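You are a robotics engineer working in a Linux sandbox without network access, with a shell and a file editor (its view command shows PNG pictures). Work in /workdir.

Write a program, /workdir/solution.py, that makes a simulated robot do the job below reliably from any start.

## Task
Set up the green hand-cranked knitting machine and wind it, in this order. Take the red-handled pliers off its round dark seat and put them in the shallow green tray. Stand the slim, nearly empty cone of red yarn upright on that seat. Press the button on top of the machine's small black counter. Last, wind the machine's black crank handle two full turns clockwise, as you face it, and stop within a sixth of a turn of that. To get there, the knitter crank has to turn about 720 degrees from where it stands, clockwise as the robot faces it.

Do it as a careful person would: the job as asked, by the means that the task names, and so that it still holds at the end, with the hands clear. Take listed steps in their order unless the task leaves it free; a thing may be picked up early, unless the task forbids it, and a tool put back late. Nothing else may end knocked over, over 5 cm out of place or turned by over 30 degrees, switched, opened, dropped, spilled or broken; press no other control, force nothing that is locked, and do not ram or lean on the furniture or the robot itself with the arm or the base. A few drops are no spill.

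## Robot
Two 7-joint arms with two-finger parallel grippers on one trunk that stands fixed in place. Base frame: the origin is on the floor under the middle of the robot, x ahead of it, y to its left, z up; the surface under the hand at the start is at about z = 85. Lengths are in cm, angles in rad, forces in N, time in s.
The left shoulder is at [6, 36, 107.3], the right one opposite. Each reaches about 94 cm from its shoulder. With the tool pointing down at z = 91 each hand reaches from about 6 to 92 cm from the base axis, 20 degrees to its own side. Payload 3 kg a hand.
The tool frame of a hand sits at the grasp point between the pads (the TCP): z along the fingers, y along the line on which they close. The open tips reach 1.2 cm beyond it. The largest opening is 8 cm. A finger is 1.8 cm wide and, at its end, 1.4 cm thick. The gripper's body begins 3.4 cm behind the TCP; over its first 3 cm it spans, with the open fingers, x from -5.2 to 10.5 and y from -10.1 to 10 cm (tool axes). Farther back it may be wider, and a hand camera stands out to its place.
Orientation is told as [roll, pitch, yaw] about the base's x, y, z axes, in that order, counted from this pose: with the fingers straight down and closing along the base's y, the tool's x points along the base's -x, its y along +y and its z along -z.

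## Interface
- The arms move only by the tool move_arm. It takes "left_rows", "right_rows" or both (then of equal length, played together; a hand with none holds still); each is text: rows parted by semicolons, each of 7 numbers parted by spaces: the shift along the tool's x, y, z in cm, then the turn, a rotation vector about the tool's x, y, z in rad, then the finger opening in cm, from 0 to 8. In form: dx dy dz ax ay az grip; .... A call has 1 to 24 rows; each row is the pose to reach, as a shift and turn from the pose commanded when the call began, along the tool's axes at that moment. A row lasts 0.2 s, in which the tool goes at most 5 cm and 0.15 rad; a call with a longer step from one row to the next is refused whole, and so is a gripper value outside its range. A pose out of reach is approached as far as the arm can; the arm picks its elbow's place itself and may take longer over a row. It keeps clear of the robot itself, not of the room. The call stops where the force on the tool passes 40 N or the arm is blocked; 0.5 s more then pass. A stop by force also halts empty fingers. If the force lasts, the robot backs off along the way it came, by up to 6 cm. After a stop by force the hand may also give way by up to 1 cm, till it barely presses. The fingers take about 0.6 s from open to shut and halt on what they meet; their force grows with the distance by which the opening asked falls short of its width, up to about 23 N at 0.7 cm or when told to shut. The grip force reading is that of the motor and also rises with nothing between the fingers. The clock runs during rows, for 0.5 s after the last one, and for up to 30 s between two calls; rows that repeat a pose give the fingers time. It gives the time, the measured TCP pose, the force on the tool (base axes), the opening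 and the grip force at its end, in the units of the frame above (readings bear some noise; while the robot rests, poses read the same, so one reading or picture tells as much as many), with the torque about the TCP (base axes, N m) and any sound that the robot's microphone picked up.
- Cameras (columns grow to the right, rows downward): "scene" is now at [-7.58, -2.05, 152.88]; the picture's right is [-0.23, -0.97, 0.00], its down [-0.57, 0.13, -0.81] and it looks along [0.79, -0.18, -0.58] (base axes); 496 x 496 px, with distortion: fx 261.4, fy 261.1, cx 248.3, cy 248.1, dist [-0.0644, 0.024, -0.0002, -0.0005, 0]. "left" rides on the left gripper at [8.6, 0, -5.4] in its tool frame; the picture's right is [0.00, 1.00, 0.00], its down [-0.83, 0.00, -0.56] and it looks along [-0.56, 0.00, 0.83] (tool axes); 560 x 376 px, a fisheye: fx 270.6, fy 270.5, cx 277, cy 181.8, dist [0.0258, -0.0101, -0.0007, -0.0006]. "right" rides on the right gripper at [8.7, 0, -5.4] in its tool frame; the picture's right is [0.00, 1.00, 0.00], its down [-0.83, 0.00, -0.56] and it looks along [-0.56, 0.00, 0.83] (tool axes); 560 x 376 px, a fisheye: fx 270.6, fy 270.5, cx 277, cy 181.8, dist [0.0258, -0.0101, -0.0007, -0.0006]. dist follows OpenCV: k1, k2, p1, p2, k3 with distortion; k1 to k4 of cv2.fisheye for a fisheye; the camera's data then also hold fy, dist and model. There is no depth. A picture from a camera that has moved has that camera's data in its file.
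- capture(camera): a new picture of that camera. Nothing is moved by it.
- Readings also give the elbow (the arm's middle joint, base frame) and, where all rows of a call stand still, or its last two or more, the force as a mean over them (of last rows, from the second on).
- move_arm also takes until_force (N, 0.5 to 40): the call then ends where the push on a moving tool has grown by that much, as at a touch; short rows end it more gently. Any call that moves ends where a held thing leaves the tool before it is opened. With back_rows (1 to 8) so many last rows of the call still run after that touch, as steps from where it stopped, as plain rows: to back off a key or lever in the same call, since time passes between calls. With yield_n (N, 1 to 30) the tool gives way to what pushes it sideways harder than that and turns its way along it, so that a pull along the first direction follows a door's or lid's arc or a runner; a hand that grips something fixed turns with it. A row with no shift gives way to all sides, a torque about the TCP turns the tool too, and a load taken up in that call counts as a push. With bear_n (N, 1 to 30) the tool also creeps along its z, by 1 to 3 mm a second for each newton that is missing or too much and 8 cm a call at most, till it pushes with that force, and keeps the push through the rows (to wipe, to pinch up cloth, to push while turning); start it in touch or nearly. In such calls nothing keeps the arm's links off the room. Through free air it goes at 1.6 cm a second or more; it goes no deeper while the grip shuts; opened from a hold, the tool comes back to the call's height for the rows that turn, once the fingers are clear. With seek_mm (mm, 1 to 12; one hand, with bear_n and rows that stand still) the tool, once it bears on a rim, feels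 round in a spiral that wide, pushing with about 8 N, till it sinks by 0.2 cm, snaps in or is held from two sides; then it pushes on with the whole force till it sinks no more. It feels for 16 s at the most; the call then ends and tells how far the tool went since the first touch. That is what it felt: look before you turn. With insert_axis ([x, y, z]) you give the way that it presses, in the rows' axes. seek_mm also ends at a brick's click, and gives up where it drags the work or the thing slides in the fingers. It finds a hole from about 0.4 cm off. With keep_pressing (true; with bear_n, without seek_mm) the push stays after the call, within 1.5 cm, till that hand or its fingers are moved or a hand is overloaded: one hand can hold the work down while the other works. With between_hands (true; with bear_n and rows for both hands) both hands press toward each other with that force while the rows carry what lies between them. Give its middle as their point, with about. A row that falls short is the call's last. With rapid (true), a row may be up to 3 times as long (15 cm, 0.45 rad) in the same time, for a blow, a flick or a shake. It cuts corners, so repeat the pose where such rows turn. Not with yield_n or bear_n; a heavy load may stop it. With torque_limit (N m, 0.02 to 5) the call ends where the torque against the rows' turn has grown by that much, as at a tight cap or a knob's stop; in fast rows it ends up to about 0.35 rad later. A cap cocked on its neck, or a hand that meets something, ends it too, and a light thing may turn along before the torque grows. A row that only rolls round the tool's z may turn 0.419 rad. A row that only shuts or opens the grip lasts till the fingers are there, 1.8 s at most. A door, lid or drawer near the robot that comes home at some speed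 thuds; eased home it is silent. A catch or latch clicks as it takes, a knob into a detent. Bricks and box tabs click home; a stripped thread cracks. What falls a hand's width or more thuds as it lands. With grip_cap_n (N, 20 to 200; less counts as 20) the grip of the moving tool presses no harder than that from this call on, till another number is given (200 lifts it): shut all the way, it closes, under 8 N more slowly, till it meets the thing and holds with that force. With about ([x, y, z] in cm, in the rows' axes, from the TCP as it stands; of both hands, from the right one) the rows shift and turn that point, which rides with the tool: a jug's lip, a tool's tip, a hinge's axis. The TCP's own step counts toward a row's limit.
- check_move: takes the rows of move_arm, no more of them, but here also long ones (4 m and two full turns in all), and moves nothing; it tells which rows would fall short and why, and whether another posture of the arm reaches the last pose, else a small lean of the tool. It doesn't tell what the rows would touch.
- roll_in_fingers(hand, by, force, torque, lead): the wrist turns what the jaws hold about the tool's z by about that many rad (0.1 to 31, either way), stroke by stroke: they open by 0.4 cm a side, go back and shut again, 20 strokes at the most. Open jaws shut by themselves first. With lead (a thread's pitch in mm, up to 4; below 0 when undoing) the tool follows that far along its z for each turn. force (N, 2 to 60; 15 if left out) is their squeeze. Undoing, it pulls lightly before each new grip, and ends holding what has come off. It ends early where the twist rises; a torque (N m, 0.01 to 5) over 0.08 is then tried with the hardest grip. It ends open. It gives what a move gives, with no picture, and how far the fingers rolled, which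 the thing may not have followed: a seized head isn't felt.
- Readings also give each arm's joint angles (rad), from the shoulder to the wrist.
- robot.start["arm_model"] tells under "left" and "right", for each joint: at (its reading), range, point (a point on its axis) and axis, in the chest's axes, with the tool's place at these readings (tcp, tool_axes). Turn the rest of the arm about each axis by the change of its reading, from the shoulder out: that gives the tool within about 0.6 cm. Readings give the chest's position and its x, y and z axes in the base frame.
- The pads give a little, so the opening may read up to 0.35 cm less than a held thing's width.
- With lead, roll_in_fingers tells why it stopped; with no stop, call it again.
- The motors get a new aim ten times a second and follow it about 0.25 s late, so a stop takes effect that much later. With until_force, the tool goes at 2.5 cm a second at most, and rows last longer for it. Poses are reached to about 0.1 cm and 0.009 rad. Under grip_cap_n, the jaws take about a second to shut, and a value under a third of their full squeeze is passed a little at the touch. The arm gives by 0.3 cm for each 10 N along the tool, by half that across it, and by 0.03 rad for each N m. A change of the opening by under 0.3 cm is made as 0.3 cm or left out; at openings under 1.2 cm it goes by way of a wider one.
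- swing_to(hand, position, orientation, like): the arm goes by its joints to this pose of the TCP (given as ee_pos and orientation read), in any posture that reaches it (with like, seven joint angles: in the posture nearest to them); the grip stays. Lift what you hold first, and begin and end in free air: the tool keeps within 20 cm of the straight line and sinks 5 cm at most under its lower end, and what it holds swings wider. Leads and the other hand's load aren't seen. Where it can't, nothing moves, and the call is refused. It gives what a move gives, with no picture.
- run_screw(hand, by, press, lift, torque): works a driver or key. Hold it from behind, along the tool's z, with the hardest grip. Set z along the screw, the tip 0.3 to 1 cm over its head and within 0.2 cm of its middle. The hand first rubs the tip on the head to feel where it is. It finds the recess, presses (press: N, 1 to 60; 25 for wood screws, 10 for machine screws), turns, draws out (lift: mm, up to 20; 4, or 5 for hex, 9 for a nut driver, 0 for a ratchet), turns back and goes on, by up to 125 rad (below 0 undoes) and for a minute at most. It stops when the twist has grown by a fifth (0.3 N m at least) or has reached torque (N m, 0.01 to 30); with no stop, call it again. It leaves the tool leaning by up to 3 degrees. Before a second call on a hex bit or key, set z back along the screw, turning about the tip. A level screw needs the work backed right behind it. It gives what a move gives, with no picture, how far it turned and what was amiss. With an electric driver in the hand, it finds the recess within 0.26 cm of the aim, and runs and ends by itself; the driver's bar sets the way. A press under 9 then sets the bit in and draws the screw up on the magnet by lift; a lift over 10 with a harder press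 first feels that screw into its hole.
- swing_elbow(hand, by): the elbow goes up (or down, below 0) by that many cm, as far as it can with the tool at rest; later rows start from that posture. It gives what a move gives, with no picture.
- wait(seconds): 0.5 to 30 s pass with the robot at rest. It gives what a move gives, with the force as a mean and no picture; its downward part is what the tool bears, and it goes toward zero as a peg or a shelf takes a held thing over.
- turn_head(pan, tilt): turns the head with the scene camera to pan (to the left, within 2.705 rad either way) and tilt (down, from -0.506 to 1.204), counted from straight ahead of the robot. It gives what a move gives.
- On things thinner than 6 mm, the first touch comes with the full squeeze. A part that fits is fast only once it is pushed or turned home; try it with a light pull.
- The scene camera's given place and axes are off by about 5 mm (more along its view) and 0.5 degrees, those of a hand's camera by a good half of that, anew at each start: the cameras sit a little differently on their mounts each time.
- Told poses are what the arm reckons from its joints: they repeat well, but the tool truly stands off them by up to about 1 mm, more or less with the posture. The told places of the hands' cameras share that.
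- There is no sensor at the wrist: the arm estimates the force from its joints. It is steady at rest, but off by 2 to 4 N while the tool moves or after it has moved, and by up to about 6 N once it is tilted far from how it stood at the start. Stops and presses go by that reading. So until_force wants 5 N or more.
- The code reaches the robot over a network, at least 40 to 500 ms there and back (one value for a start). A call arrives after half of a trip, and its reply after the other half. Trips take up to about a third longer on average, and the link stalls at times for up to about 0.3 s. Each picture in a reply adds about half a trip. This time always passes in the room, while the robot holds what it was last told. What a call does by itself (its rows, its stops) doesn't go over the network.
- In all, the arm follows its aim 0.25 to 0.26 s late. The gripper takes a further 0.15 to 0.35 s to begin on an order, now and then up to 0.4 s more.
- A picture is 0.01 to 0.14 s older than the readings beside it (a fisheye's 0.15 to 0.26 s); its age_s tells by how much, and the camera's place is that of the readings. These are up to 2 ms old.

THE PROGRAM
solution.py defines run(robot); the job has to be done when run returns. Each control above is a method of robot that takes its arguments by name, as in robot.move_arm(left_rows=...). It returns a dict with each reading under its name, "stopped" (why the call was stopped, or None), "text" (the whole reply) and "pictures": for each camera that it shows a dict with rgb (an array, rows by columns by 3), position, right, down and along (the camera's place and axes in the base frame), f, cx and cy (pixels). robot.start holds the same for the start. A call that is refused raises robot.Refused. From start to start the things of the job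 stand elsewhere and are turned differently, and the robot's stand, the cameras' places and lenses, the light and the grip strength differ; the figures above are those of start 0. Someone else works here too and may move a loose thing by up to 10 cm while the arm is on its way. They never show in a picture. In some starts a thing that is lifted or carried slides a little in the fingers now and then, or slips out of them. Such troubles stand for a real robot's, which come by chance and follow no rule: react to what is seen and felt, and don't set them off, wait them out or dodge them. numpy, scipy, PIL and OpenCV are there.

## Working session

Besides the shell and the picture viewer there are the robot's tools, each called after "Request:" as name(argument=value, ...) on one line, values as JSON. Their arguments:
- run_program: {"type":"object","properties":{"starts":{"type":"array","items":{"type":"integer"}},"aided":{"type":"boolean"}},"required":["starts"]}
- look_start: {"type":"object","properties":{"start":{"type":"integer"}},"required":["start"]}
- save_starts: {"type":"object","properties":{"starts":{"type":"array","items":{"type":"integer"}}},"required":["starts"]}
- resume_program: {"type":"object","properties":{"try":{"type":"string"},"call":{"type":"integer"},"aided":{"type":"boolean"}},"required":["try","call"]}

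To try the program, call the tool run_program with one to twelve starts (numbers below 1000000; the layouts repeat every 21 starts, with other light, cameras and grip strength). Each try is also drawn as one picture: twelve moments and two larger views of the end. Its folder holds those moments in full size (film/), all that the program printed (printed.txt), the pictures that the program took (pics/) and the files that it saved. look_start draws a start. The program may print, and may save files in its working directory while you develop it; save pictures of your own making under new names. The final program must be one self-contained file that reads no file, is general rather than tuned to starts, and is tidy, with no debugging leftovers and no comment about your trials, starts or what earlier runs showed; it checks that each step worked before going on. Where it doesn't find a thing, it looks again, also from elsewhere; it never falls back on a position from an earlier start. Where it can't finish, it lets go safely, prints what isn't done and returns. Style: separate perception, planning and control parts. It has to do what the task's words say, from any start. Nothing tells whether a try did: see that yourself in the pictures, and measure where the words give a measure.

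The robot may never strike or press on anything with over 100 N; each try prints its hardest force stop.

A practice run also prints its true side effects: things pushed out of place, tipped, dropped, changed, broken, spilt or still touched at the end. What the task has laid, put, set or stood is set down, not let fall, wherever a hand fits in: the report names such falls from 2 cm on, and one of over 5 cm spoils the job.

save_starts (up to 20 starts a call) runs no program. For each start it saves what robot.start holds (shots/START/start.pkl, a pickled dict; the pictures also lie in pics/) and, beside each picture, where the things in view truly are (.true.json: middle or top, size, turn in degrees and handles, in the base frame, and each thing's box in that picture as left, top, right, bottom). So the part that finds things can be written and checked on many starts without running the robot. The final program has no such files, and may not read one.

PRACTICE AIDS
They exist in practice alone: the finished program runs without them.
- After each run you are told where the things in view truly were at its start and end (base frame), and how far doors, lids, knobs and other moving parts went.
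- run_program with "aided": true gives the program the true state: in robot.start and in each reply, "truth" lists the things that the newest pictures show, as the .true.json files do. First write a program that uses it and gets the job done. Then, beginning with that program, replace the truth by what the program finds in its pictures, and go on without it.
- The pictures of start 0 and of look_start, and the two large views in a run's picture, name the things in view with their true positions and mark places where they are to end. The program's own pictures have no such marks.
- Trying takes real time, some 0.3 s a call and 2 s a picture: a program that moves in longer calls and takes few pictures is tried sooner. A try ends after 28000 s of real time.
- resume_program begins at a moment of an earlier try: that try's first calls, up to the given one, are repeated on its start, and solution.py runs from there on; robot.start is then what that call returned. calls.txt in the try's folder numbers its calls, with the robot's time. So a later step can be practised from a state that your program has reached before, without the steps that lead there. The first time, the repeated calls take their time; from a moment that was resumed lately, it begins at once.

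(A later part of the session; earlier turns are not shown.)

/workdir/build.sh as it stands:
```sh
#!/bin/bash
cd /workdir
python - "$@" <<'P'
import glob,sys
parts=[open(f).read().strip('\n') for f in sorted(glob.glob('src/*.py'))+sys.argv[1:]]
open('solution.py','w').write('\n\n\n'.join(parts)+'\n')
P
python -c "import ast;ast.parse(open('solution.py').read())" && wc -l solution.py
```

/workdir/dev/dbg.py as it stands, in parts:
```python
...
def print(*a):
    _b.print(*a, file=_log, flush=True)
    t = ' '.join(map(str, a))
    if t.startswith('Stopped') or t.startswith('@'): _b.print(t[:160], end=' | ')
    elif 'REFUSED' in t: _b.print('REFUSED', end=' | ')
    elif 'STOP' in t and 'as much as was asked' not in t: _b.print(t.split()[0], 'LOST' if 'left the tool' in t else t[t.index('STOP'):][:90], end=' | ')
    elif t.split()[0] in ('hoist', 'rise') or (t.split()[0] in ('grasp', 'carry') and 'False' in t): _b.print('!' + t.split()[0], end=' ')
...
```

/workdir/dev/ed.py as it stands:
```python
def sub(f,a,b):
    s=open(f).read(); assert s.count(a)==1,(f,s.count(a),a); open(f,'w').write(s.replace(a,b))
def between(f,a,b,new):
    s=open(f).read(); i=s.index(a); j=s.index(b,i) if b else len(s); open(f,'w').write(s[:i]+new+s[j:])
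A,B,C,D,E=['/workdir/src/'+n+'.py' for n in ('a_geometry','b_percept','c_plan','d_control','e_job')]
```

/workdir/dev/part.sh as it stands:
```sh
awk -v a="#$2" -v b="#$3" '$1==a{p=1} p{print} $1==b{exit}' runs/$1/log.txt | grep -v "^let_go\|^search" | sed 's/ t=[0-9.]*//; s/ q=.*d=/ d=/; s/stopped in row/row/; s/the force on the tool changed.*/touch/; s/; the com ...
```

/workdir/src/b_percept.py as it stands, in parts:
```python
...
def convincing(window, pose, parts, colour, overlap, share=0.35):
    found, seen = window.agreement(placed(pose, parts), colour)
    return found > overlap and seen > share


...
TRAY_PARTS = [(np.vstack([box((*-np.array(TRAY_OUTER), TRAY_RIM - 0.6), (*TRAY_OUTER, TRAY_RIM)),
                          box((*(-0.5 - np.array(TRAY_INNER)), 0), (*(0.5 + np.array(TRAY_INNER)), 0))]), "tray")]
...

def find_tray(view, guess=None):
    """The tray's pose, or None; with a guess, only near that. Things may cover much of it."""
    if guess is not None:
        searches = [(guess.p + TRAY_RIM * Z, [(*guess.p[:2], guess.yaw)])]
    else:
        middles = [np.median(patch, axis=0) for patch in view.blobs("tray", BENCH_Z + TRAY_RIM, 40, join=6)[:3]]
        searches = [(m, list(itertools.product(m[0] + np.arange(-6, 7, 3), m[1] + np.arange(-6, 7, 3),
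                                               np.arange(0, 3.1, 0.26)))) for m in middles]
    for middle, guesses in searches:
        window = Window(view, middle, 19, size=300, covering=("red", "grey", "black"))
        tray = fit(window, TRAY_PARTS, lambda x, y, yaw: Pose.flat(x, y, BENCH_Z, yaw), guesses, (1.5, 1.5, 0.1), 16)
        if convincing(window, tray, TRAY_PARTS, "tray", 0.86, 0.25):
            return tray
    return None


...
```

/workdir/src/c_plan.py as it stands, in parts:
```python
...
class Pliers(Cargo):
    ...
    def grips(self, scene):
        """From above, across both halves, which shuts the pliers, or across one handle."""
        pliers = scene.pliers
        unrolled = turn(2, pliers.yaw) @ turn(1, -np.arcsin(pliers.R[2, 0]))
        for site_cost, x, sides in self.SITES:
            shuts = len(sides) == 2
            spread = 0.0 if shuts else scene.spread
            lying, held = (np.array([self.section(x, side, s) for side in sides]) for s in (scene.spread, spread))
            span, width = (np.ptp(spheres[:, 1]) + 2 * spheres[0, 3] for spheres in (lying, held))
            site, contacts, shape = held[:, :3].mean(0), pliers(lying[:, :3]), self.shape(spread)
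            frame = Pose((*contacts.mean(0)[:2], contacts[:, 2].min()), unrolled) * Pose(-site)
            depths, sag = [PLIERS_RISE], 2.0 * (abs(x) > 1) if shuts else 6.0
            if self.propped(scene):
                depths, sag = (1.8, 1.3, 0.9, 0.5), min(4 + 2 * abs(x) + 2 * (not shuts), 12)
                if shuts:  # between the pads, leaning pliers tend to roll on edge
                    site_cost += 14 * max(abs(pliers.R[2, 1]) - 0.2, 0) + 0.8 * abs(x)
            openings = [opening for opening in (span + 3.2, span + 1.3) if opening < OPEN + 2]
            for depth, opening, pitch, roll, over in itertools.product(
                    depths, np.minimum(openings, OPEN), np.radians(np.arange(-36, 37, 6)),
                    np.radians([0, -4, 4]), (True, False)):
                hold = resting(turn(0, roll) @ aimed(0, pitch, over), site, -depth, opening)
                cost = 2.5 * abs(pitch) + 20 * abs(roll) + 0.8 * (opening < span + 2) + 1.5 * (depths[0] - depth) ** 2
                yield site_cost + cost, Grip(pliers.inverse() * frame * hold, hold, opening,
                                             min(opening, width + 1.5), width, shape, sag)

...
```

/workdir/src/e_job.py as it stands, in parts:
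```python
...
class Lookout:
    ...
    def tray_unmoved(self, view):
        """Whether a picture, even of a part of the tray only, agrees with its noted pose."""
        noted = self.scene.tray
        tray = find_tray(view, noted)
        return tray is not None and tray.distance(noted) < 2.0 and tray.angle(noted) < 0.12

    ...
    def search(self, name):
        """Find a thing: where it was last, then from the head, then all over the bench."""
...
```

```bash
cd /workdir && cat > /tmp/e.py <<'E'
exec(open('/workdir/dev/ed.py').read())
sub(B,'def find_tray(view, guess=None):','def find_tray(view, guess=None, overlap=0.86):')
sub(B,'if convincing(window, tray, TRAY_PARTS, "tray", 0.86, 0.25):','if convincing(window, tray, TRAY_PARTS, "tray", overlap, 0.25):')
sub(E,'        tray = find_tray(view, noted)\n','        tray = find_tray(view, noted, 0.74)\n')
sub(C,'''                depths, sag = (1.8, 1.3, 0.9, 0.5), min(4 + 2 * abs(x) + 2 * (not shuts), 12)
''','''                slump = min(13 * np.arccos(pliers.R[2, 2]), 4) if shuts else 6
                depths, sag = (1.8, 1.3, 0.9, 0.5), min(slump + 2 * abs(x), 12)
''')
E
python /tmp/e.py && ./build.sh dev/dbg.py dev/rim.py
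```

```text
2370 solution.py
```

Request:
run_program(starts=[3,6,9,184,110,129], aided=true)

```text
start 3: the program ran to its end; ended at 488 s after 278 calls; force stops 0; side effects: none; picture: runs/057_start3/film.png
truly, at the start (base frame, cm): pliers middle [96.8, 25.1, 87.9], turned 90.0 degrees; passed sample tray top [73.0, 48.8, 85.4], turned -179.0 degrees; nearly empty cone middle [63.8, 3.4, 93.7], turned 28.0 degrees; knitter supply seat top [96.0, 25.0, 87.1], turned -90.0 degrees; knitter zero button middle [84.0, 11.5, 91.6], slid to -0.0 (shut 0.0, open 0.4); knitter crank middle [77.8, -2.0, 99.0], turned to 0.0 degrees (shut 0.0, open 360.0); wax ring middle [54.0, 3.5, 85.8], turned 90.0 degrees; knitter cam ring middle [97.0, -2.1, 110.3], turned to 0.0 degrees (shut 0.0, open 360.0); passed sample tray middle [73.0, 48.8, 86.7], turned -179.0 degrees
truly, at the end (base frame, cm): pliers middle [72.3, 46.4, 86.2], turned -21.0 degrees; passed sample tray top [72.4, 47.3, 85.4], turned -173.0 degrees; nearly empty cone middle [63.8, 3.4, 93.7], turned 28.0 degrees; knitter supply seat top [96.0, 25.0, 87.1], turned -90.0 degrees; knitter zero button middle [84.0, 11.5, 91.6], slid to -0.0 (shut 0.0, open 0.4); knitter crank middle [77.8, -2.0, 99.0], turned to 0.0 degrees (shut 0.0, open 360.0)
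truly, parts that move: knitter zero button slides from 0 (shut) to 4 (open) mm: -0 at the start, -0 to -0 on the way, -0 at the end; knitter crank turns from 0 (shut) to 360 (open) degrees: 0 at the start, 0 to 0 on the way, 0 at the end; knitter cam ring turns from 0 (shut) to 360 (open) degrees: 0 at the start, 0 to 0 on the way, 0 at the end; guides drawer slides from 0 (shut) to 360 (open) mm: 0 at the start, 0 to 0 on the way, 0 at the end; hand winder crank turns from 0 (shut) to 360 (open) degrees: 0 at the start, 0 to 0 on the way, 0 at the end; hand winder platter turns from 0 (shut) to 360 (open) degrees: 0 at the start, 0 to 0 on the way, 0 at the end
@sag 0.1 (allowed 0.0) true ([83.0, 32.2, 91.3], 133.0, 9) | @n79 at [ 9. -8.  4.] t15 tray 0.1/0 | @sag 0.3 (allowed 3.6) true ([81.5, 41.6, 96.1], 127.0, 15) | @sag 0.3 (allowed 0.3) true ([81.6, 41.5, 92.9], 127.0, 15) | @ok C0~4 t1 tray 0.1/1 | @n119 at [11. -5.  4.] t27 tray 0.1/0 | @sag 0.0 (allowed 2.9) true ([73.9, 47.9, 95.6], 3.0, 11) | @sag 0.0 (allowed 0.0) true ([73.9, 48.0, 92.7], 3.0, 11) | @ok C-2~8 C-3h~12 C0~3 t1 tray 1.3/0 | @n203 at [ 5. -5.  4.] t37 tray 0.0/1 | @ok C-1h~8 t1 tray 2.6/7 | @n245 at [ 6. -2.  3.] t15 tray 0.3/1 | @sag 0.0 (allowed 8.0) true ([78.8, 46.1, 100.8], -21.0, 15) | @sag 0.0 (allowed 0.0) true ([78.8, 46.1, 93.0], -21.0, 15) | @ok C-2~8 t1 tray 0.3/0 |

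start 6: the program ran to its end; ended at 637 s after 386 calls; force stops 0; side effects: pliers tipped; picture: runs/057_start6/film.png
truly, at the start (base frame, cm): pliers middle [79.7, -1.1, 87.9], turned 105.0 degrees; passed sample tray top [46.3, 16.1, 85.4], turned 88.0 degrees; nearly empty cone middle [60.8, -6.8, 93.7], turned 94.0 degrees; knitter supply seat top [81.0, 0.0, 87.1], turned -90.0 degrees; knitter zero button middle [69.0, -13.5, 91.6], slid to -0.0 (shut 0.0, open 0.4); knitter crank middle [62.8, -27.0, 99.0], turned to 0.0 degrees (shut 0.0, open 360.0); knitter cam ring middle [82.0, -27.2, 110.3], turned to 0.0 degrees (shut 0.0, open 360.0); passed sample tray middle [46.3, 16.1, 86.7], turned 88.0 degrees; wax ring middle [39.0, -24.8, 85.8], turned 90.0 degrees
truly, at the end (base frame, cm): pliers middle [44.5, 17.0, 86.2], turned 59.0 degrees; passed sample tray top [42.3, 16.0, 85.4], turned 78.0 degrees; nearly empty cone middle [60.8, -6.8, 93.7], turned 94.0 degrees; knitter supply seat top [81.0, 0.0, 87.1], turned -90.0 degrees; knitter zero button middle [69.0, -13.5, 91.6], slid to -0.0 (shut 0.0, open 0.4); knitter crank middle [62.8, -27.0, 99.0], turned to 0.0 degrees (shut 0.0, open 360.0); hand winder crank middle [56.7, 50.5, 90.2], turned to 0.0 degrees (shut 0.0, open 360.0); hand winder platter middle [68.0, 50.5, 98.7], turned to 0.0 degrees (shut 0.0, open 360.0)
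truly, parts that move: knitter zero button slides from 0 (shut) to 4 (open) mm: -0 at the start, -0 to -0 on the way, -0 at the end; knitter crank turns from 0 (shut) to 360 (open) degrees: 0 at the start, 0 to 0 on the way, 0 at the end; knitter cam ring turns from 0 (shut) to 360 (open) degrees: 0 at the start, 0 to 0 on the way, 0 at the end; hand winder crank turns from 0 (shut) to 360 (open) degrees: 0 at the start, 0 to 0 on the way, 0 at the end; hand winder platter turns from 0 (shut) to 360 (open) degrees: 0 at the start, 0 to 0 on the way, 0 at the end; guides drawer slides from 0 (shut) to 360 (open) mm: 0 at the start, 0 to 0 on the way, 0 at the end
@sag 0.0 (allowed 0.0) true ([63.1, 12.5, 91.0], 78.0, 1) | @n51 at [  0. -12.   2.] t45 tray 0.2/0 | @sag 0.0 (allowed 3.0) true ([47.4, 17.0, 95.7], 71.0, 11) | @sag 0.0 (allowed 0.0) true ([47.5, 17.0, 92.7], 71.0, 11) | @ok C-3h~12 C0~3 t1 tray 1.4/6 | @n114 at [-4. -5.  4.] t19 tray 0.0/0 | #127 LOST | #147 LOST | !carry @sag 0.0 (allowed 4.1) true ([49.0, 10.0, 97.7], 8.0, 16) | @sag 0.0 (allowed 0.0) true ([49.1, 10.0, 93.5], 8.0, 16) | @ok C-2~8 C-0~4 C-0~4 t1 tray 0.5/1 | @n195 at [ -2. -10.   3.] t25 tray 0.3/1 | !grasp !grasp !grasp @ok C-5h~12 C-3h~12 C-5h~12 S6 C0~4 t179 tray 0.5/3 | @n301 at [  4. -10.   3.] t158 tray 0.1/1 | !grasp @ok C-3h~12 C-5h~12 C0~4 C-1h~8 t179 tray 2.0/2 |

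start 9: the program ran to its end; ended at 602 s after 348 calls; force stops 0; side effects: none; picture: runs/057_start9/film.png
truly, at the start (base frame, cm): pliers middle [78.1, 5.1, 87.9], turned -109.0 degrees; passed sample tray top [35.9, 31.2, 85.4], turned 49.0 degrees; nearly empty cone middle [38.1, 4.9, 93.7], turned 20.0 degrees; knitter supply seat top [76.0, 5.0, 87.1], turned -90.0 degrees; knitter zero button middle [64.0, -8.5, 91.6], slid to -0.0 (shut 0.0, open 0.4); knitter crank middle [57.8, -22.0, 99.0], turned to 0.0 degrees (shut 0.0, open 360.0); knitter cam ring middle [77.0, -22.2, 110.3], turned to 0.0 degrees (shut 0.0, open 360.0); wax ring middle [46.3, -12.0, 85.8], turned 90.0 degrees; passed sample tray middle [35.9, 31.2, 86.7], turned 49.0 degrees; hand winder platter middle [63.0, 55.5, 98.7], turned to 0.0 degrees (shut 0.0, open 360.0); hand winder crank middle [51.7, 55.5, 90.2], turned to 0.0 degrees (shut 0.0, open 360.0)
truly, at the end (base frame, cm): pliers middle [32.0, 34.1, 86.2], turned -155.0 degrees; passed sample tray top [32.6, 32.9, 85.4], turned 52.0 degrees; nearly empty cone middle [38.1, 4.9, 93.7], turned 20.0 degrees; knitter supply seat top [76.0, 5.0, 87.1], turned -90.0 degrees; knitter zero button middle [64.0, -8.5, 91.6], slid to -0.0 (shut 0.0, open 0.4); knitter crank middle [57.8, -22.0, 99.0], turned to 0.0 degrees (shut 0.0, open 360.0); hand winder platter middle [63.0, 55.5, 98.7], turned to 0.0 degrees (shut 0.0, open 360.0); hand winder crank middle [51.7, 55.5, 90.2], turned to 0.0 degrees (shut 0.0, open 360.0)
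truly, parts that move: knitter zero button slides from 0 (shut) to 4 (open) mm: -0 at the start, -0 to -0 on the way, -0 at the end; knitter crank turns from 0 (shut) to 360 (open) degrees: 0 at the start, 0 to 0 on the way, 0 at the end; knitter cam ring turns from 0 (shut) to 360 (open) degrees: 0 at the start, 0 to 0 on the way, 0 at the end; hand winder platter turns from 0 (shut) to 360 (open) degrees: 0 at the start, 0 to 0 on the way, 0 at the end; hand winder crank turns from 0 (shut) to 360 (open) degrees: 0 at the start, 0 to 0 on the way, 0 at the end; guides drawer slides from 0 (shut) to 360 (open) mm: 0 at the start, 0 to 0 on the way, 0 at the end
@sag 0.1 (allowed 0.0) true ([49.4, 22.8, 91.0], -106.0, 1) | @n57 at [ 4. -4.  3.] t25 tray 0.0/0 | @sag 1.2 (allowed 7.2) true ([41.8, 31.8, 99.6], -153.0, 30) | @sag 0.9 (allowed 1.2) true ([41.8, 31.8, 93.5], -153.0, 30) | @ok C-2~7 t1 tray 0.1/1 | @n99 at [-5. -5.  3.] t39 tray 0.2/0 | #139 LOST | !carry @sag 0.6 (allowed 4.4) true ([36.8, 23.1, 97.7], -123.0, 16) | @sag 0.6 (allowed 0.6) true ([36.8, 23.2, 93.9], -123.0, 16) | @ok C0~4 C0~4 C0~4 t1 tray 1.5/9 | @n186 at [  5. -10.   3.] t19 tray 0.2/0 | @sag 1.6 (allowed 3.3) true ([45.7, 29.6, 95.0], -57.0, 18) | @sag 1.2 (allowed 1.6) true ([45.7, 29.6, 93.5], -57.0, 17) | @ok C0~3 t1 tray 0.1/0 | @n236 at [-6. -9.  1.] t1 tray 2.0/5 | #288 LOST | @sag 0.0 (allowed 0.0) true ([47.8, 30.2, 90.9], -139.0, 1) | @ok C-3h~12 S6 S-6 C0 t1 tray 0.8/0 |

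start 184: the program ran to its end; ended at 679 s after 377 calls; force stops 0; side effects: passed tray was pushed out of place; picture: runs/057_start184/film.png
truly, at the start (base frame, cm): pliers middle [86.8, -4.9, 87.9], turned 90.0 degrees; passed sample tray top [53.7, 26.3, 85.4], turned 96.0 degrees; nearly empty cone middle [56.7, -13.9, 93.7], turned 72.0 degrees; knitter supply seat top [86.0, -5.0, 87.1], turned -90.0 degrees; knitter zero button middle [74.0, -18.5, 91.6], slid to -0.0 (shut 0.0, open 0.4); knitter crank middle [67.8, -32.0, 99.0], turned to 0.0 degrees (shut 0.0, open 360.0); knitter cam ring middle [87.0, -32.1, 110.3], turned to 0.0 degrees (shut 0.0, open 360.0); passed sample tray middle [53.7, 26.3, 86.7], turned 96.0 degrees; wax ring middle [44.0, -6.4, 85.8], turned 90.0 degrees; hand winder platter middle [73.0, 45.5, 98.7], turned to 0.0 degrees (shut 0.0, open 360.0); hand winder crank middle [61.7, 45.5, 90.2], turned to 0.0 degrees (shut 0.0, open 360.0)
truly, at the end (base frame, cm): pliers middle [43.1, 37.2, 86.2], turned -110.0 degrees; passed sample tray top [44.7, 37.7, 85.4], turned 97.0 degrees; nearly empty cone middle [56.7, -13.9, 93.7], turned 72.0 degrees; knitter supply seat top [86.0, -5.0, 87.1], turned -90.0 degrees; knitter zero button middle [74.0, -18.5, 91.6], slid to -0.0 (shut 0.0, open 0.4); knitter crank middle [67.8, -32.0, 99.0], turned to 0.0 degrees (shut 0.0, open 360.0); passed sample tray middle [44.7, 37.7, 86.7], turned 97.0 degrees
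truly, parts that move: knitter zero button slides from 0 (shut) to 4 (open) mm: -0 at the start, -0 to -0 on the way, -0 at the end; knitter crank turns from 0 (shut) to 360 (open) degrees: 0 at the start, 0 to 0 on the way, 0 at the end; knitter cam ring turns from 0 (shut) to 360 (open) degrees: 0 at the start, 0 to 0 on the way, 0 at the end; hand winder platter turns from 0 (shut) to 360 (open) degrees: 0 at the start, 0 to 0 on the way, 0 at the end; hand winder crank turns from 0 (shut) to 360 (open) degrees: 0 at the start, 0 to 0 on the way, 0 at the end; guides drawer slides from 0 (shut) to 360 (open) mm: 0 at the start, 0 to 0 on the way, 0 at the end
@sag 0.4 (allowed 0.0) true ([67.1, 12.8, 91.0], -149.0, 1) | @n63 at [ -4. -11.   3.] t23 tray 0.8/1 | #80 LOST | !carry @ok C-5h~12 C-3h~12 t1 tray 0.1/1 | @n129 at [-13.  -2.   4.] t22 tray 0.1/0 | @sag 0.1 (allowed 4.4) true ([57.2, 14.8, 98.6], -67.0, 21) | @sag 0.0 (allowed 0.1) true ([57.3, 14.7, 94.3], -67.0, 21) | @ok C1~4 t1 tray 0.0/1 | @n169 at [-2. -5.  3.] t22 tray 0.0/0 | !grasp !grasp !grasp !grasp !grasp !rise @sag 0.4 (allowed 0.0) true ([43.9, 36.8, 91.0], -77.0, 1) | !rise @sag 0.0 (allowed 0.0) true ([48.7, 16.8, 91.1], -119.0, 2) | @ok C-3h~12 C-5h~12 C-1h~8 S7 C0~4 C-3h~12 C-5h~12 S7 C0 t1 tray 13.6/2 | #346 LOST | @n350 at [-0.  1.  1.] t1 tray 0.1/0 | @sag 0.0 (allowed 0.0) true ([43.3, 37.4, 90.9], -111.0, 1) | @ok C0 t1 tray 0.0/0 |

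start 110: the program ran to its end; ended at 468 s after 302 calls; force stops 0; side effects: pliers tipped; picture: runs/057_start110/film.png
truly, at the start (base frame, cm): pliers middle [81.7, -5.3, 87.9], turned -127.0 degrees; passed sample tray top [43.6, 32.7, 85.4], turned 122.0 degrees; nearly empty cone middle [60.4, -5.2, 93.7], turned 12.0 degrees; knitter supply seat top [81.0, -5.0, 87.1], turned -90.0 degrees; knitter zero button middle [69.0, -18.5, 91.6], slid to -0.0 (shut 0.0, open 0.4); knitter crank middle [62.8, -32.0, 99.0], turned to 0.0 degrees (shut 0.0, open 360.0); knitter cam ring middle [82.0, -32.1, 110.3], turned to 0.0 degrees (shut 0.0, open 360.0); passed sample tray middle [43.6, 32.7, 86.7], turned 122.0 degrees; hand winder platter middle [68.0, 45.5, 98.7], turned to 0.0 degrees (shut 0.0, open 360.0); hand winder crank middle [56.7, 45.5, 90.2], turned to 0.0 degrees (shut 0.0, open 360.0); wax ring middle [39.0, -5.1, 85.8], turned 90.0 degrees
truly, at the end (base frame, cm): pliers middle [41.1, 33.2, 86.2], turned -66.0 degrees; passed sample tray top [42.5, 34.8, 85.4], turned 128.0 degrees; nearly empty cone middle [60.4, -5.2, 93.7], turned 12.0 degrees; knitter supply seat top [81.0, -5.0, 87.1], turned -90.0 degrees; knitter zero button middle [69.0, -18.5, 91.6], slid to -0.0 (shut 0.0, open 0.4); knitter crank middle [62.8, -32.0, 99.0], turned to 0.0 degrees (shut 0.0, open 360.0); hand winder crank middle [56.7, 45.5, 90.2], turned to 0.0 degrees (shut 0.0, open 360.0)
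truly, parts that move: knitter zero button slides from 0 (shut) to 4 (open) mm: -0 at the start, -0 to -0 on the way, -0 at the end; knitter crank turns from 0 (shut) to 360 (open) degrees: 0 at the start, 0 to 0 on the way, 0 at the end; knitter cam ring turns from 0 (shut) to 360 (open) degrees: 0 at the start, 0 to 0 on the way, 0 at the end; hand winder platter turns from 0 (shut) to 360 (open) degrees: 0 at the start, 0 to 0 on the way, 0 at the end; hand winder crank turns from 0 (shut) to 360 (open) degrees: 0 at the start, 0 to 0 on the way, 0 at the end; guides drawer slides from 0 (shut) to 360 (open) mm: 0 at the start, 0 to 0 on the way, 0 at the end
@sag 0.1 (allowed 0.0) true ([63.1, 18.2, 90.9], -72.0, 2) | @n55 at [-11.  -1.   4.] t3 tray 0.2/0 | !grasp @sag 0.3 (allowed 4.4) true ([50.8, 25.1, 98.9], -27.0, 23) | @sag 0.2 (allowed 0.3) true ([50.9, 25.1, 94.7], -27.0, 24) | @ok C-5h~12 C0~4 t1 tray 0.7/1 | #108 LOST | @n112 at [-1. -0.  1.] t1 tray 0.1/0 | #128 LOST | !carry @sag 0.1 (allowed 0.0) true ([44.6, 31.2, 91.0], -33.0, 1) | @ok C0 C0 t1 tray 0.3/1 | @n171 at [-14.  -2.   3.] t21 tray 1.7/1 | @sag 0.7 (allowed 4.4) true ([51.0, 22.5, 98.2], -33.0, 20) | @sag 0.7 (allowed 0.7) true ([50.9, 22.5, 94.4], -33.0, 20) | @ok C0~4 t1 tray 0.3/1 | @n213 at [-12.   0.   4.] t29 tray 0.1/0 | !grasp #287 LOST | @ok C-3h~12 C0~4 C0~4 S7 t179 tray 0.9/8 |

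start 129: the program ran to its end; ended at 472 s after 272 calls; force stops 0; side effects: none; picture: runs/057_start129/film.png
truly, at the start (base frame, cm): pliers middle [96.8, 25.1, 87.9], turned 90.0 degrees; passed sample tray top [73.0, 48.8, 85.4], turned -179.0 degrees; nearly empty cone middle [63.8, 3.4, 93.7], turned 28.0 degrees; knitter supply seat top [96.0, 25.0, 87.1], turned -90.0 degrees; knitter zero button middle [84.0, 11.5, 91.6], slid to -0.0 (shut 0.0, open 0.4); knitter crank middle [77.8, -2.0, 99.0], turned to 0.0 degrees (shut 0.0, open 360.0); wax ring middle [54.0, 3.5, 85.8], turned 90.0 degrees; passed sample tray middle [73.0, 48.8, 86.7], turned -179.0 degrees
truly, at the end (base frame, cm): pliers middle [70.3, 49.3, 86.2], turned -151.0 degrees; passed sample tray top [71.1, 49.8, 85.4], turned -177.0 degrees; nearly empty cone middle [63.8, 3.4, 93.7], turned 28.0 degrees; knitter supply seat top [96.0, 25.0, 87.1], turned -90.0 degrees; knitter zero button middle [84.0, 11.5, 91.6], slid to -0.0 (shut 0.0, open 0.4); knitter crank middle [77.8, -2.0, 99.0], turned to 0.0 degrees (shut 0.0, open 360.0)
truly, parts that move: knitter zero button slides from 0 (shut) to 4 (open) mm: -0 at the start, -0 to -0 on the way, -0 at the end; knitter crank turns from 0 (shut) to 360 (open) degrees: 0 at the start, 0 to 0 on the way, 0 at the end; guides drawer slides from 0 (shut) to 360 (open) mm: 0 at the start, 0 to 0 on the way, 0 at the end; knitter cam ring turns from 0 (shut) to 360 (open) degrees: 0 at the start, 0 to 0 on the way, 0 at the end; hand winder crank turns from 0 (shut) to 360 (open) degrees: 0 at the start, 0 to 0 on the way, 0 at the end; hand winder platter turns from 0 (shut) to 360 (open) degrees: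 0 at the start, 0 to 0 on the way, 0 at the end
@sag 0.2 (allowed 0.0) true ([81.6, 33.1, 91.3], 140.0, 8) | @n80 at [ 1. -8.  4.] t30 tray 0.1/0 | @ok C-1h~8 C-1h~8 t1 tray 0.4/4 | @n141 at [-1. -6.  3.] t17 tray 0.4/0 | @sag 1.9 (allowed 4.0) true ([71.8, 42.6, 97.3], -169.0, 18) | @sag 1.9 (allowed 1.9) true ([71.8, 42.6, 95.3], -169.0, 18) | @ok C0~4 t1 tray 0.3/2 | @n182 at [ 9. -4.  4.] t2 tray 0.2/0 | @sag 0.1 (allowed 0.0) true ([81.7, 45.6, 91.6], -110.0, 2) | #201 LOST | !carry @ok C0 t1 tray 0.3/0 | @n227 at [ 2. -9.  1.] t1 tray 1.0/5 | #242 LOST | !carry @sag 0.4 (allowed 2.3) true ([74.0, 34.5, 93.1], -154.0, 14) | @sag 0.2 (allowed 0.4) true ([74.0, 34.5, 91.1], -154.0, 14) | @ok C-3h~6 C0~2 t1 tray 0.4/1 |
```

```bash
cd /workdir && bash dev/part.sh 057_start184 160 290 | grep -v "swing_to\|capture" | cut -c1-150 | head -190
```

```text
spot pliers True [54.09 26.77 86.2 ] rpy [  0.   0. -56.] spread 0.01
#161 m l n=2 p=[54.07, 26.79, 90.81] o=[-0.003, 0.003, -0.963] F=[-0.7, -0.3, 3.1] gap=6.22/0.0
#162 m l n=12 p=[54.14, 26.59, 86.85] o=[-0.003, 0.003, -0.972] F=[0.3, 0.4, 1.6] gap=6.22/0.1
#163 m l n=6 p=[54.11, 26.64, 86.75] o=[0.0, 0.002, -0.972] F=[0.5, 0.2, 2.0] gap=4.85/15.8
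#164 m l n=2 p=[54.11, 26.64, 86.75] o=[0.0, 0.002, -0.972] F=[0.6, 0.2, 2.0] gap=4.85/25.6
grasp left pliers  -> True (0.1s)
#165 m l n=3 p=[54.13, 26.57, 91.7] o=[-0.002, 0.002, -0.972] F=[1.0, -0.2, -3.0] gap=4.85/25.8
#166 m l n=6 p=[61.22, 25.85, 91.62] o=[0.0, -0.004, -0.426] F=[-0.3, -0.4, -1.2] gap=4.85/26.0
#167 m l n=7 p=[56.26, 26.37, 97.66] o=[0.004, 0.002, -0.417] F=[-1.5, -0.6, 1.2] gap=0.0/19.9
#168 m l n=6 p=[56.29, 26.41, 109.71] o=[0.004, 0.002, -0.419] F=[0.0, -0.6, -1.1] gap=0.0/20.2
#169 m l n=2 p=[56.27, 26.41, 109.71] o=[0.004, 0.002, -0.417] F=[-0.2, -0.8, -0.9] gap=7.96/0.0
true pliers [58.1, 25.3, 88.4] -24.0 22
spot pliers False [59.57 25.51 85.8 ] rpy [  0.   0. -24.] spread 0.02
spot tray True [52.91 26.94 85.  ] rpy [ 0.  0. 99.] 
spot pliers True [58.5  26.01 87.87] rpy [  3. -16. -25.] spread 0.00
@n169 at [-2. -5.  3.] t22 tray 0.0/0
best_plan  1 -> ('left', , ['grip [-2.92 -1.99  0.15] op 2.7 w 1.4']) (2.6s)
go C-3h~12 ([58.1, 25.3, 88.4], -24.0, 22) [58.5  26.01 87.87] rpy [  3. -16. -25.] ([53.1, 26.9, 86.7], 99.0, 0)
#177 m l n=1 p=[54.26, 25.81, 98.94] o=[-0.001, -0.164, -0.428] F=[0.4, 0.0, 0.4] gap=7.96/0.0
spot pliers True [59.   25.95 87.87] rpy [  3. -16. -25.] spread 0.03
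#179 m l n=4 p=[55.23, 25.4, 91.17] o=[0.003, -0.169, -0.429] F=[0.7, 0.3, -0.1] gap=7.96/0.0
spot pliers True [59.62 25.95 87.87] rpy [  3. -16. -25.] spread 0.07
#181 m l n=2 p=[55.23, 25.41, 91.19] o=[0.001, -0.169, -0.428] F=[0.7, 0.5, -0.3] gap=2.7/0.0
#182 m l n=12 p=[56.04, 25.5, 88.42] o=[-0.002, -0.173, -0.428] F=[0.0, 1.7, 1.7] gap=2.7/0.0 STOP row 9 (left hand): touch
grasp left pliers  -> False (0.2s)
#183 m l n=6 p=[55.11, 25.9, 100.3] o=[-0.005, -0.175, -0.429] F=[1.3, 0.2, 1.0] gap=2.7/0.0
#184 m l n=2 p=[55.13, 25.91, 100.29] o=[-0.005, -0.173, -0.428] F=[1.0, 0.4, 0.6] gap=7.96/0.1
true pliers [58.3, 25.3, 88.4] -24.0 22
true passed sample tray [53.3, 27.0, 86.7] 99.0 0
spot pliers False [60.95 25.55 85.8 ] rpy [  0.   0. -24.] spread 0.08
spot tray True [53.19 27.03 85.  ] rpy [ 0.  0. 99.] 
spot pliers True [58.76 26.12 88.25] rpy [ 17. -14. -25.] spread 0.03
best_plan  2 -> ('left', , ['grip [-5.47  2.23 -0.4 ] op 2.6 w 1.3']) (3.8s)
go C-5h~12 ([58.3, 25.3, 88.4], -24.0, 22) [58.76 26.12 88.25] rpy [ 17. -14. -25.] ([53.3, 27.0, 86.7], 99.0, 0)
#193 m l n=1 p=[53.47, 30.95, 99.02] o=[0.002, -0.253, -0.443] F=[1.5, -0.6, 0.7] gap=7.96/0.0
spot pliers True [59.03 25.96 88.25] rpy [ 17. -14. -24.] spread 0.06
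#195 m l n=5 p=[54.55, 30.27, 91.06] o=[0.007, -0.242, -0.424] F=[-0.6, 1.2, 0.4] gap=7.96/0.0
spot pliers True [59.4  25.74 88.25] rpy [ 17. -14. -25.] spread 0.07
#197 m l n=2 p=[54.55, 30.28, 91.06] o=[0.007, -0.242, -0.424] F=[-0.5, 1.3, 0.3] gap=2.66/0.1
#198 m l n=12 p=[55.37, 29.95, 87.18] o=[-0.002, -0.246, -0.431] F=[1.5, 0.1, 0.5] gap=2.66/0.1
#199 m l n=5 p=[55.37, 29.93, 87.2] o=[-0.002, -0.246, -0.431] F=[1.5, 0.3, 0.4] gap=1.26/0.1
#200 m l n=2 p=[55.38, 29.93, 87.17] o=[-0.002, -0.246, -0.431] F=[1.7, 0.2, -0.5] gap=0.0/20.6
grasp left pliers  -> False (0.2s)
#201 m l n=6 p=[54.09, 30.57, 98.97] o=[-0.002, -0.243, -0.431] F=[1.5, -2.0, -2.0] gap=0.0/20.6
#202 m l n=2 p=[54.12, 30.54, 99.01] o=[-0.003, -0.241, -0.433] F=[0.3, -1.0, -2.0] gap=7.96/0.1
true pliers [53.5, 22.8, 94.3] -72.0 84
true passed sample tray [53.3, 27.2, 86.7] 100.0 0
spot pliers False [59.34 14.83 87.29] rpy [-69.   0. -66.] spread 0.02
true pliers [54.3, 22.0, 87.8] -64.0 13
true passed sample tray [53.6, 27.5, 86.7] 101.0 0
spot tray True [53.38 27.59 85.  ] rpy [  0.   0. 100.] 
spot pliers False [55.48 22.62 86.2 ] rpy [  0.   0. -69.] spread 0.24
spot pliers True [55.6  22.43 86.69] rpy [  0.  -8. -70.] spread 0.24
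best_plan  3 -> ('left', , ['grip [-0.6  -2.44 -0.3 ] op 2.8 w 1.5']) (2.1s)
go C-1h~8 ([54.3, 22.0, 87.8], -64.0, 13) [55.6  22.43 86.69] rpy [  0.  -8. -70.] ([53.6, 27.5, 86.7], 101.0, 0)
#212 m l n=1 p=[53.15, 21.72, 98.2] o=[0.0, 0.066, -1.22] F=[-0.7, -0.5, 0.2] gap=7.96/0.1
spot pliers True [56.   22.03 86.69] rpy [  0.  -8. -70.] spread 0.25
#214 m l n=4 p=[53.59, 21.53, 90.34] o=[-0.002, 0.07, -1.229] F=[-0.4, 1.2, 0.7] gap=7.96/0.0
spot pliers True [56.02 22.41 86.69] rpy [  0.  -8. -71.] spread 0.30
#216 m l n=2 p=[53.61, 21.56, 90.34] o=[-0.002, 0.07, -1.229] F=[-0.4, 1.3, 0.4] gap=2.81/0.1
#217 m l n=13 p=[53.61, 22.05, 87.66] o=[-0.002, 0.07, -1.227] F=[0.3, 0.0, 1.5] gap=2.81/0.1 STOP row 8 (left hand): touch
grasp left pliers  -> False (0.2s)
#218 m l n=6 p=[53.69, 21.66, 99.7] o=[0.005, 0.065, -1.236] F=[-0.5, -0.3, 0.9] gap=2.81/0.1
#219 m l n=2 p=[53.68, 21.66, 99.68] o=[0.005, 0.066, -1.236] F=[-0.6, -0.3, 1.1] gap=7.96/0.0
spot pliers False [56.11 21.76 86.2 ] rpy [  0.   0. -69.] spread 0.24
spot tray True [53.47 27.55 85.  ] rpy [  0.   0. 101.] 
spot pliers True [55.77 22.27 87.02] rpy [  9.  -9. -70.] spread 0.23
best_plan  4 -> ('left', , ['grip [-2.58 -2.82  0.2 ] op 2.7 w 1.4']) (2.7s)
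best_plan  4 -> ('left', , ['grip [6.5 0.  0. ] op 8.0 w 2.4', 'list']) (1.5s)
go S7 ([54.3, 22.0, 87.8], -64.0, 13) [55.77 22.27 87.02] rpy [  9.  -9. -70.] ([53.6, 27.5, 86.7], 101.0, 0)
#226 m l n=1 p=[57.93, 16.28, 99.99] o=[0.002, -0.005, -1.367] F=[1.3, 0.0, 1.1] gap=7.96/0.1
spot pliers True [55.65 22.07 87.02] rpy [  9.  -9. -70.] spread 0.25
#228 m l n=5 p=[57.83, 15.99, 91.97] o=[-0.007, -0.004, -1.366] F=[-1.0, 0.0, 1.7] gap=7.96/0.0
#230 m l n=11 p=[57.82, 16.01, 88.05] o=[-0.005, 0.002, -1.372] F=[-0.1, 0.3, 0.1] gap=7.96/0.1
#231 m l n=18 p=[57.86, 16.04, 88.07] o=[0.004, 0.007, -1.374] F=[-1.0, 0.6, 0.8] gap=2.07/0.1
#232 m l n=2 p=[57.85, 16.04, 88.04] o=[0.002, 0.007, -1.372] F=[-1.3, 0.5, 0.8] gap=0.7/25.5
grasp left pliers  -> True (0.1s)
#233 m l n=24 p=[49.85, -1.18, 92.93] o=[-0.145, 0.117, -1.691] F=[0.9, 0.4, -1.7] gap=0.44/26.5
#234 m l n=3 p=[48.5, -3.96, 92.96] o=[-0.175, 0.129, -1.744] F=[0.3, 1.0, -0.3] gap=0.41/25.8
#235 m l n=6 p=[49.38, -4.88, 104.79] o=[-0.18, 0.125, -1.744] F=[0.1, 0.7, -2.8] gap=0.15/25.5
#236 m l n=2 p=[49.39, -4.91, 104.81] o=[-0.18, 0.125, -1.744] F=[-0.6, 0.3, 0.1] gap=7.99/0.1
true pliers [48.8, 1.5, 88.8] -101.0 22
true passed sample tray [51.0, 13.4, 86.7] 87.0 0
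spot pliers False [49.56  1.4  85.8 ] rpy [   0.    0. -102.] spread 0.21
spot pliers True [49.75  1.44 88.32] rpy [  -3.   24. -104.] spread 0.09
best_plan  5 -> ('left', , ['grip [ 0.05  0.   -0.3 ] op 8.0 w 4.9']) (2.5s)
go C0~4 ([48.8, 1.5, 88.8], -101.0, 22) [49.75  1.44 88.32] rpy [  -3.   24. -104.] ([51.0, 13.4, 86.7], 87.0, 0)
#241 m l n=1 p=[49.5, 0.2, 99.72] o=[0.001, 0.202, -1.805] F=[-0.1, 0.3, -0.6] gap=7.99/0.0
spot pliers True [49.85  1.36 88.32] rpy [  -3.   24. -104.] spread 0.10
#243 m l n=4 p=[49.7, 1.08, 91.81] o=[-0.002, 0.204, -1.805] F=[0.1, -0.9, -0.8] gap=7.99/0.1
spot pliers True [49.88  1.41 88.32] rpy [  -3.   24. -104.] spread 0.12
#245 m l n=12 p=[49.78, 1.1, 89.64] o=[-0.005, 0.204, -1.806] F=[0.3, -0.2, 0.9] gap=7.99/0.0 STOP row 7 (left hand): touch
grasp left pliers  -> False (0.1s)
#246 m l n=6 p=[49.45, -0.12, 101.45] o=[-0.002, 0.203, -1.807] F=[-0.2, -0.1, 1.0] gap=7.99/0.2
true passed sample tray [51.0, 13.4, 86.7] 88.0 0
spot pliers False [49.68  0.82 85.8 ] rpy [   0.    0. -103.] spread 0.24
spot pliers True [49.9   1.35 87.55] rpy [ -15.   15. -106.] spread 0.18
best_plan  6 -> ('left', , ['grip [-2.79 -2.64 -0.4 ] op 4.6 w 1.4']) (2.6s)
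go C-3h~12 ([48.8, 1.5, 88.8], -101.0, 22) [49.9   1.35 87.55] rpy [ -15.   15. -106.] ([51.0, 13.4, 86.7], 88.0, 0)
#251 m l n=1 p=[47.73, 2.97, 100.28] o=[-0.002, 0.267, -1.843] F=[0.0, 0.2, 1.8] gap=7.99/0.0
spot pliers True [49.96  1.07 87.55] rpy [ -15.   15. -105.] spread 0.18
#253 m l n=4 p=[48.03, 3.75, 92.52] o=[-0.002, 0.267, -1.843] F=[2.0, -0.1, 1.1] gap=7.99/0.0
spot pliers True [50.04  0.71 87.55] rpy [ -15.   15. -108.] spread 0.26
#255 m l n=2 p=[48.03, 3.72, 92.54] o=[-0.002, 0.267, -1.843] F=[1.9, -0.3, 1.1] gap=4.59/0.0
#256 m l n=13 p=[48.2, 3.77, 90.98] o=[0.0, 0.267, -1.861] F=[-0.2, -0.4, 2.1] gap=4.59/0.0 STOP row 5 (left hand): touch
grasp left pliers  -> False (0.1s)
#257 m l n=6 p=[47.73, 2.33, 102.81] o=[0.0, 0.265, -1.871] F=[0.8, 0.5, 1.4] gap=4.59/0.0
#258 m l n=2 p=[47.75, 2.34, 102.8] o=[0.0, 0.265, -1.869] F=[0.6, 0.5, 1.6] gap=7.99/0.0
true pliers [48.8, 1.4, 88.7] -101.0 22
spot pliers False [50.03  0.81 85.8 ] rpy [   0.    0. -105.] spread 0.23
spot pliers True [49.99  1.23 87.6 ] rpy [ -16.   16. -106.] spread 0.18
best_plan  7 -> ('left', , ['grip [-5.27 -2.96  0.1 ] op 4.5 w 1.3']) (3.5s)
go C-5h~12 ([48.8, 1.4, 88.7], -101.0, 22) [49.99  1.23 87.6 ] rpy [ -16.   16. -106.] ([51.0, 13.4, 86.7], 88.0, 0)
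#263 m l n=1 p=[48.1, 5.11, 101.65] o=[0.002, 0.283, -1.84] F=[-1.2, -0.2, 0.1] gap=7.99/0.1
spot pliers True [50.02  0.91 87.6 ] rpy [ -16.   16. -106.] spread 0.18
#265 m l n=4 p=[48.32, 5.72, 93.93] o=[-0.007, 0.283, -1.841] F=[0.3, 1.1, 0.6] gap=7.99/0.1
spot pliers True [50.05  0.46 87.6 ] rpy [ -16.   16. -107.] spread 0.23
#267 m l n=2 p=[48.34, 5.73, 93.92] o=[-0.009, 0.281, -1.841] F=[0.4, 1.3, 0.1] gap=4.51/0.1
#268 m l n=13 p=[48.88, 5.88, 89.93] o=[0.009, 0.278, -1.869] F=[1.7, 1.8, 0.4] gap=4.51/0.1
#269 m l n=11 p=[48.87, 5.88, 89.89] o=[0.003, 0.279, -1.869] F=[1.2, 1.3, 0.5] gap=1.37/15.4
#270 m l n=2 p=[48.87, 5.87, 89.88] o=[0.002, 0.279, -1.871] F=[1.4, 1.4, 0.6] gap=1.37/26.0
grasp left pliers  -> True (0.2s)
#271 m l n=11 p=[48.76, 5.89, 106.35] o=[0.002, 0.281, -1.869] F=[-0.1, 1.0, -2.0] gap=1.37/26.0
#272 m l n=2 p=[49.15, 9.67, 105.72] o=[0.002, 0.236, -1.847] F=[2.5, 0.8, -2.7] gap=1.37/26.5
hold_on_pliers left  -> None (0.0s)
#273 m l n=12 p=[50.11, 32.59, 103.41] o=[0.002, 0.005, -1.698] F=[0.6, -1.2, -2.0] gap=1.37/25.7
true pliers [50.7, 27.9, 103.4] -98.0 7
true passed sample tray [51.1, 13.4, 86.7] 88.0 0
tray_unmoved  -> False (0.0s)
land_pliers left   -> False (0.0s)
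#275 m l n=1 p=[50.12, 32.55, 103.41] o=[0.002, 0.005, -1.698] F=[0.8, -1.0, -2.1] gap=1.37/26.4
rise left 0 -> None (0.0s)
true pliers [50.8, 27.8, 103.4] -98.0 7
spot tray True [50.94 13.34 85.  ] rpy [ 0.  0. 87.] 
#277 m l n=1 p=[50.08, 32.55, 103.25] o=[0.002, 0.005, -1.698] F=[0.7, -1.3, -2.3] gap=1.37/25.9
hold_on_pliers left  -> None (0.0s)
#278 m l n=11 p=[48.78, 19.07, 103.34] o=[-0.004, -0.002, -1.939] F=[2.3, 0.4, -1.5] gap=1.37/25.7
true pliers [48.3, 14.4, 103.4] -111.0 7
tray_unmoved  -> True (0.0s)
#280 m l n=14 p=[48.85, 19.03, 89.65] o=[0.002, -0.004, -1.932] F=[0.8, -0.4, -1.4] gap=1.33/26.0
#281 m l n=24 p=[48.91, 19.03, 87.42] o=[0.014, -0.004, -1.932] F=[1.0, -1.1, 1.5] gap=1.26/26.1
#282 m l n=20 p=[48.74, 19.06, 86.67] o=[0.002, 0.005, -1.93] F=[1.6, 0.2, 0.5] gap=1.26/25.5 STOP row 9 (left hand): touch
#283 m l n=14 p=[48.75, 19.07, 86.69] o=[0.002, 0.005, -1.93] F=[1.6, 0.4, -0.6] gap=1.26/25.6 STOP row 4 (left hand): touch
land_pliers left   -> True (0.1s)
carry left pliers  -> True (0.4s)
#284 m l n=2 p=[48.77, 19.06, 86.66] o=[-0.006, 0.002, -1.932] F=[1.9, -0.2, 0.7] gap=2.85/0.2
#285 m l n=6 p=[48.87, 19.08, 98.62] o=[-0.006, 0.002, -1.932] F=[-2.1, -0.8, 0.4] gap=2.85/0.1
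#286 m l n=2 p=[48.86, 19.05, 98.7] o=[-0.006, 0.002, -1.932] F=[-2.7, -0.7, 0.5] gap=7.96/0.1
true pliers [48.4, 14.4, 88.0] -113.0 20
true passed sample tray [51.1, 13.4, 86.7] 87.0 0
spot pliers False [49.26 10.49 86.2 ] rpy [   0.    0. -126.] spread 0.53
spot tray True [50.98 13.53 85.  ] rpy [ 0.  0. 87.] 
```

```bash
cd /workdir && cat > /tmp/p.py <<'E'
import glob,re
for f in sorted(glob.glob('runs/0[45]*/log.txt')):
    L=open(f).read().split('\n')
    for i,l in enumerate(L):
        if re.match(r'go S',l):
            m=re.search(r'\], (-?[\d.]+), (\d+)\) .*rpy \[([^\]]*)\] \((\[[^\]]*\])',l)
            if not m: continue
            rpy=[float(x) for x in m.group(3).split()]
            if rpy[0]==0 and rpy[1]==0: continue
            gaps=[];ok=None;after=None;tray=m.group(4)
            for k in L[i+1:i+60]:
                if k.startswith('grasp'): ok='True' in k; gaps=gaps[-1:]
                g=re.search(r'gap=([\d.]+)/([\d.]+)',k)
                if g and (ok is None or float(g.group(2))>10): gaps.append(g.group(1))
                if ok is not None and 'true pliers' in k and not after: after=k.split('pliers')[1]
                if 'true passed' in k: tray=k.split('tray')[1]
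                if k.startswith('go ') or k.startswith('best_plan'): break
            if ok: print(f[5:-8],l.split()[1],'tilt',m.group(2),rpy[:2],gaps,after,'tray',m.group(4),tray)
E
python /tmp/p.py; cat dev/lean2.py
```

```text
040_start13 S7 tilt 18 [3.0, -17.0] ['2.45', '2.45', '2.45', '2.45']  [52.2, 12.6, 85.8] -121.0 1 tray [44.5, 34.5, 86.7]  [45.5, 32.2, 86.7] 56.0 0
057_start110 S7 tilt 25 [25.0, -6.0] ['2.38', '0.0', '0.0']  [41.1, 33.2, 86.2] -66.0 179 tray [41.9, 34.8, 86.7]  [42.5, 34.8, 86.7] 128.0 0
057_start184 S7 tilt 13 [9.0, -9.0] ['0.7', '0.44', '0.41', '0.15']  [48.8, 1.5, 88.8] -101.0 22 tray [53.6, 27.5, 86.7]  [51.0, 13.4, 86.7] 87.0 0
057_start184 S7 tilt 20 [25.0, -6.0] ['2.48', '2.44', '2.44', '2.44', '2.44']  [43.8, 36.8, 86.2] -78.0 1 tray [51.1, 13.4, 86.7]  [44.8, 37.6, 86.7] 97.0 0
057_start9 S6 tilt 17 [-0.0, 15.0] ['2.46', '0.0', '0.0']  [44.4, 28.9, 85.8] -137.0 1 tray [32.5, 32.3, 86.7]  [32.6, 32.9, 86.7] 52.0 0
exec(open('/workdir/dev/lib.py').read())
D=pickle.load(open('/tmp/l1.pkl','rb'))+pickle.load(open('/tmp/l2.pkl','rb'))
rows=[]
for run,true,S in D:
    tilt=min(true[2],180-true[2]); a=S[0][2]; j=next((j for j in range(1,len(S)) if S[j][2].parallax(a)>.2),None)
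    if j is None: continue
    b=S[j][2]; ov=[s.window.agreement(placed(s.pose,pliers_parts(s.spread)),'red')[0] for s in (a,b)]
    f=fit_leaning_pliers([b,a],*S[j][3:]); rise=true[0][2]-b.pose.p[2]
    rows.append((tilt+10*abs(rise),f"{run[2:]} #{S[0][0]}{S[0][1][0]}{S[j][1][0]} tilt {tilt:.0f} rise {rise:.1f} par {a.parallax(b):.2f} ov {ov[0]:.2f} {ov[1]:.2f} d {a.pose.distance(b.pose):.1f} a {np.degrees(a.pose.angle(b.pose)):.0f} -> "+('level' if f is b else f"tilt {np.degrees(np.arccos(f.pose.R[2,2])):.0f} dz {f.pose.p[2]-true[0][2]:.1f}")))
for _,r in sorted(rows): print(r)
```

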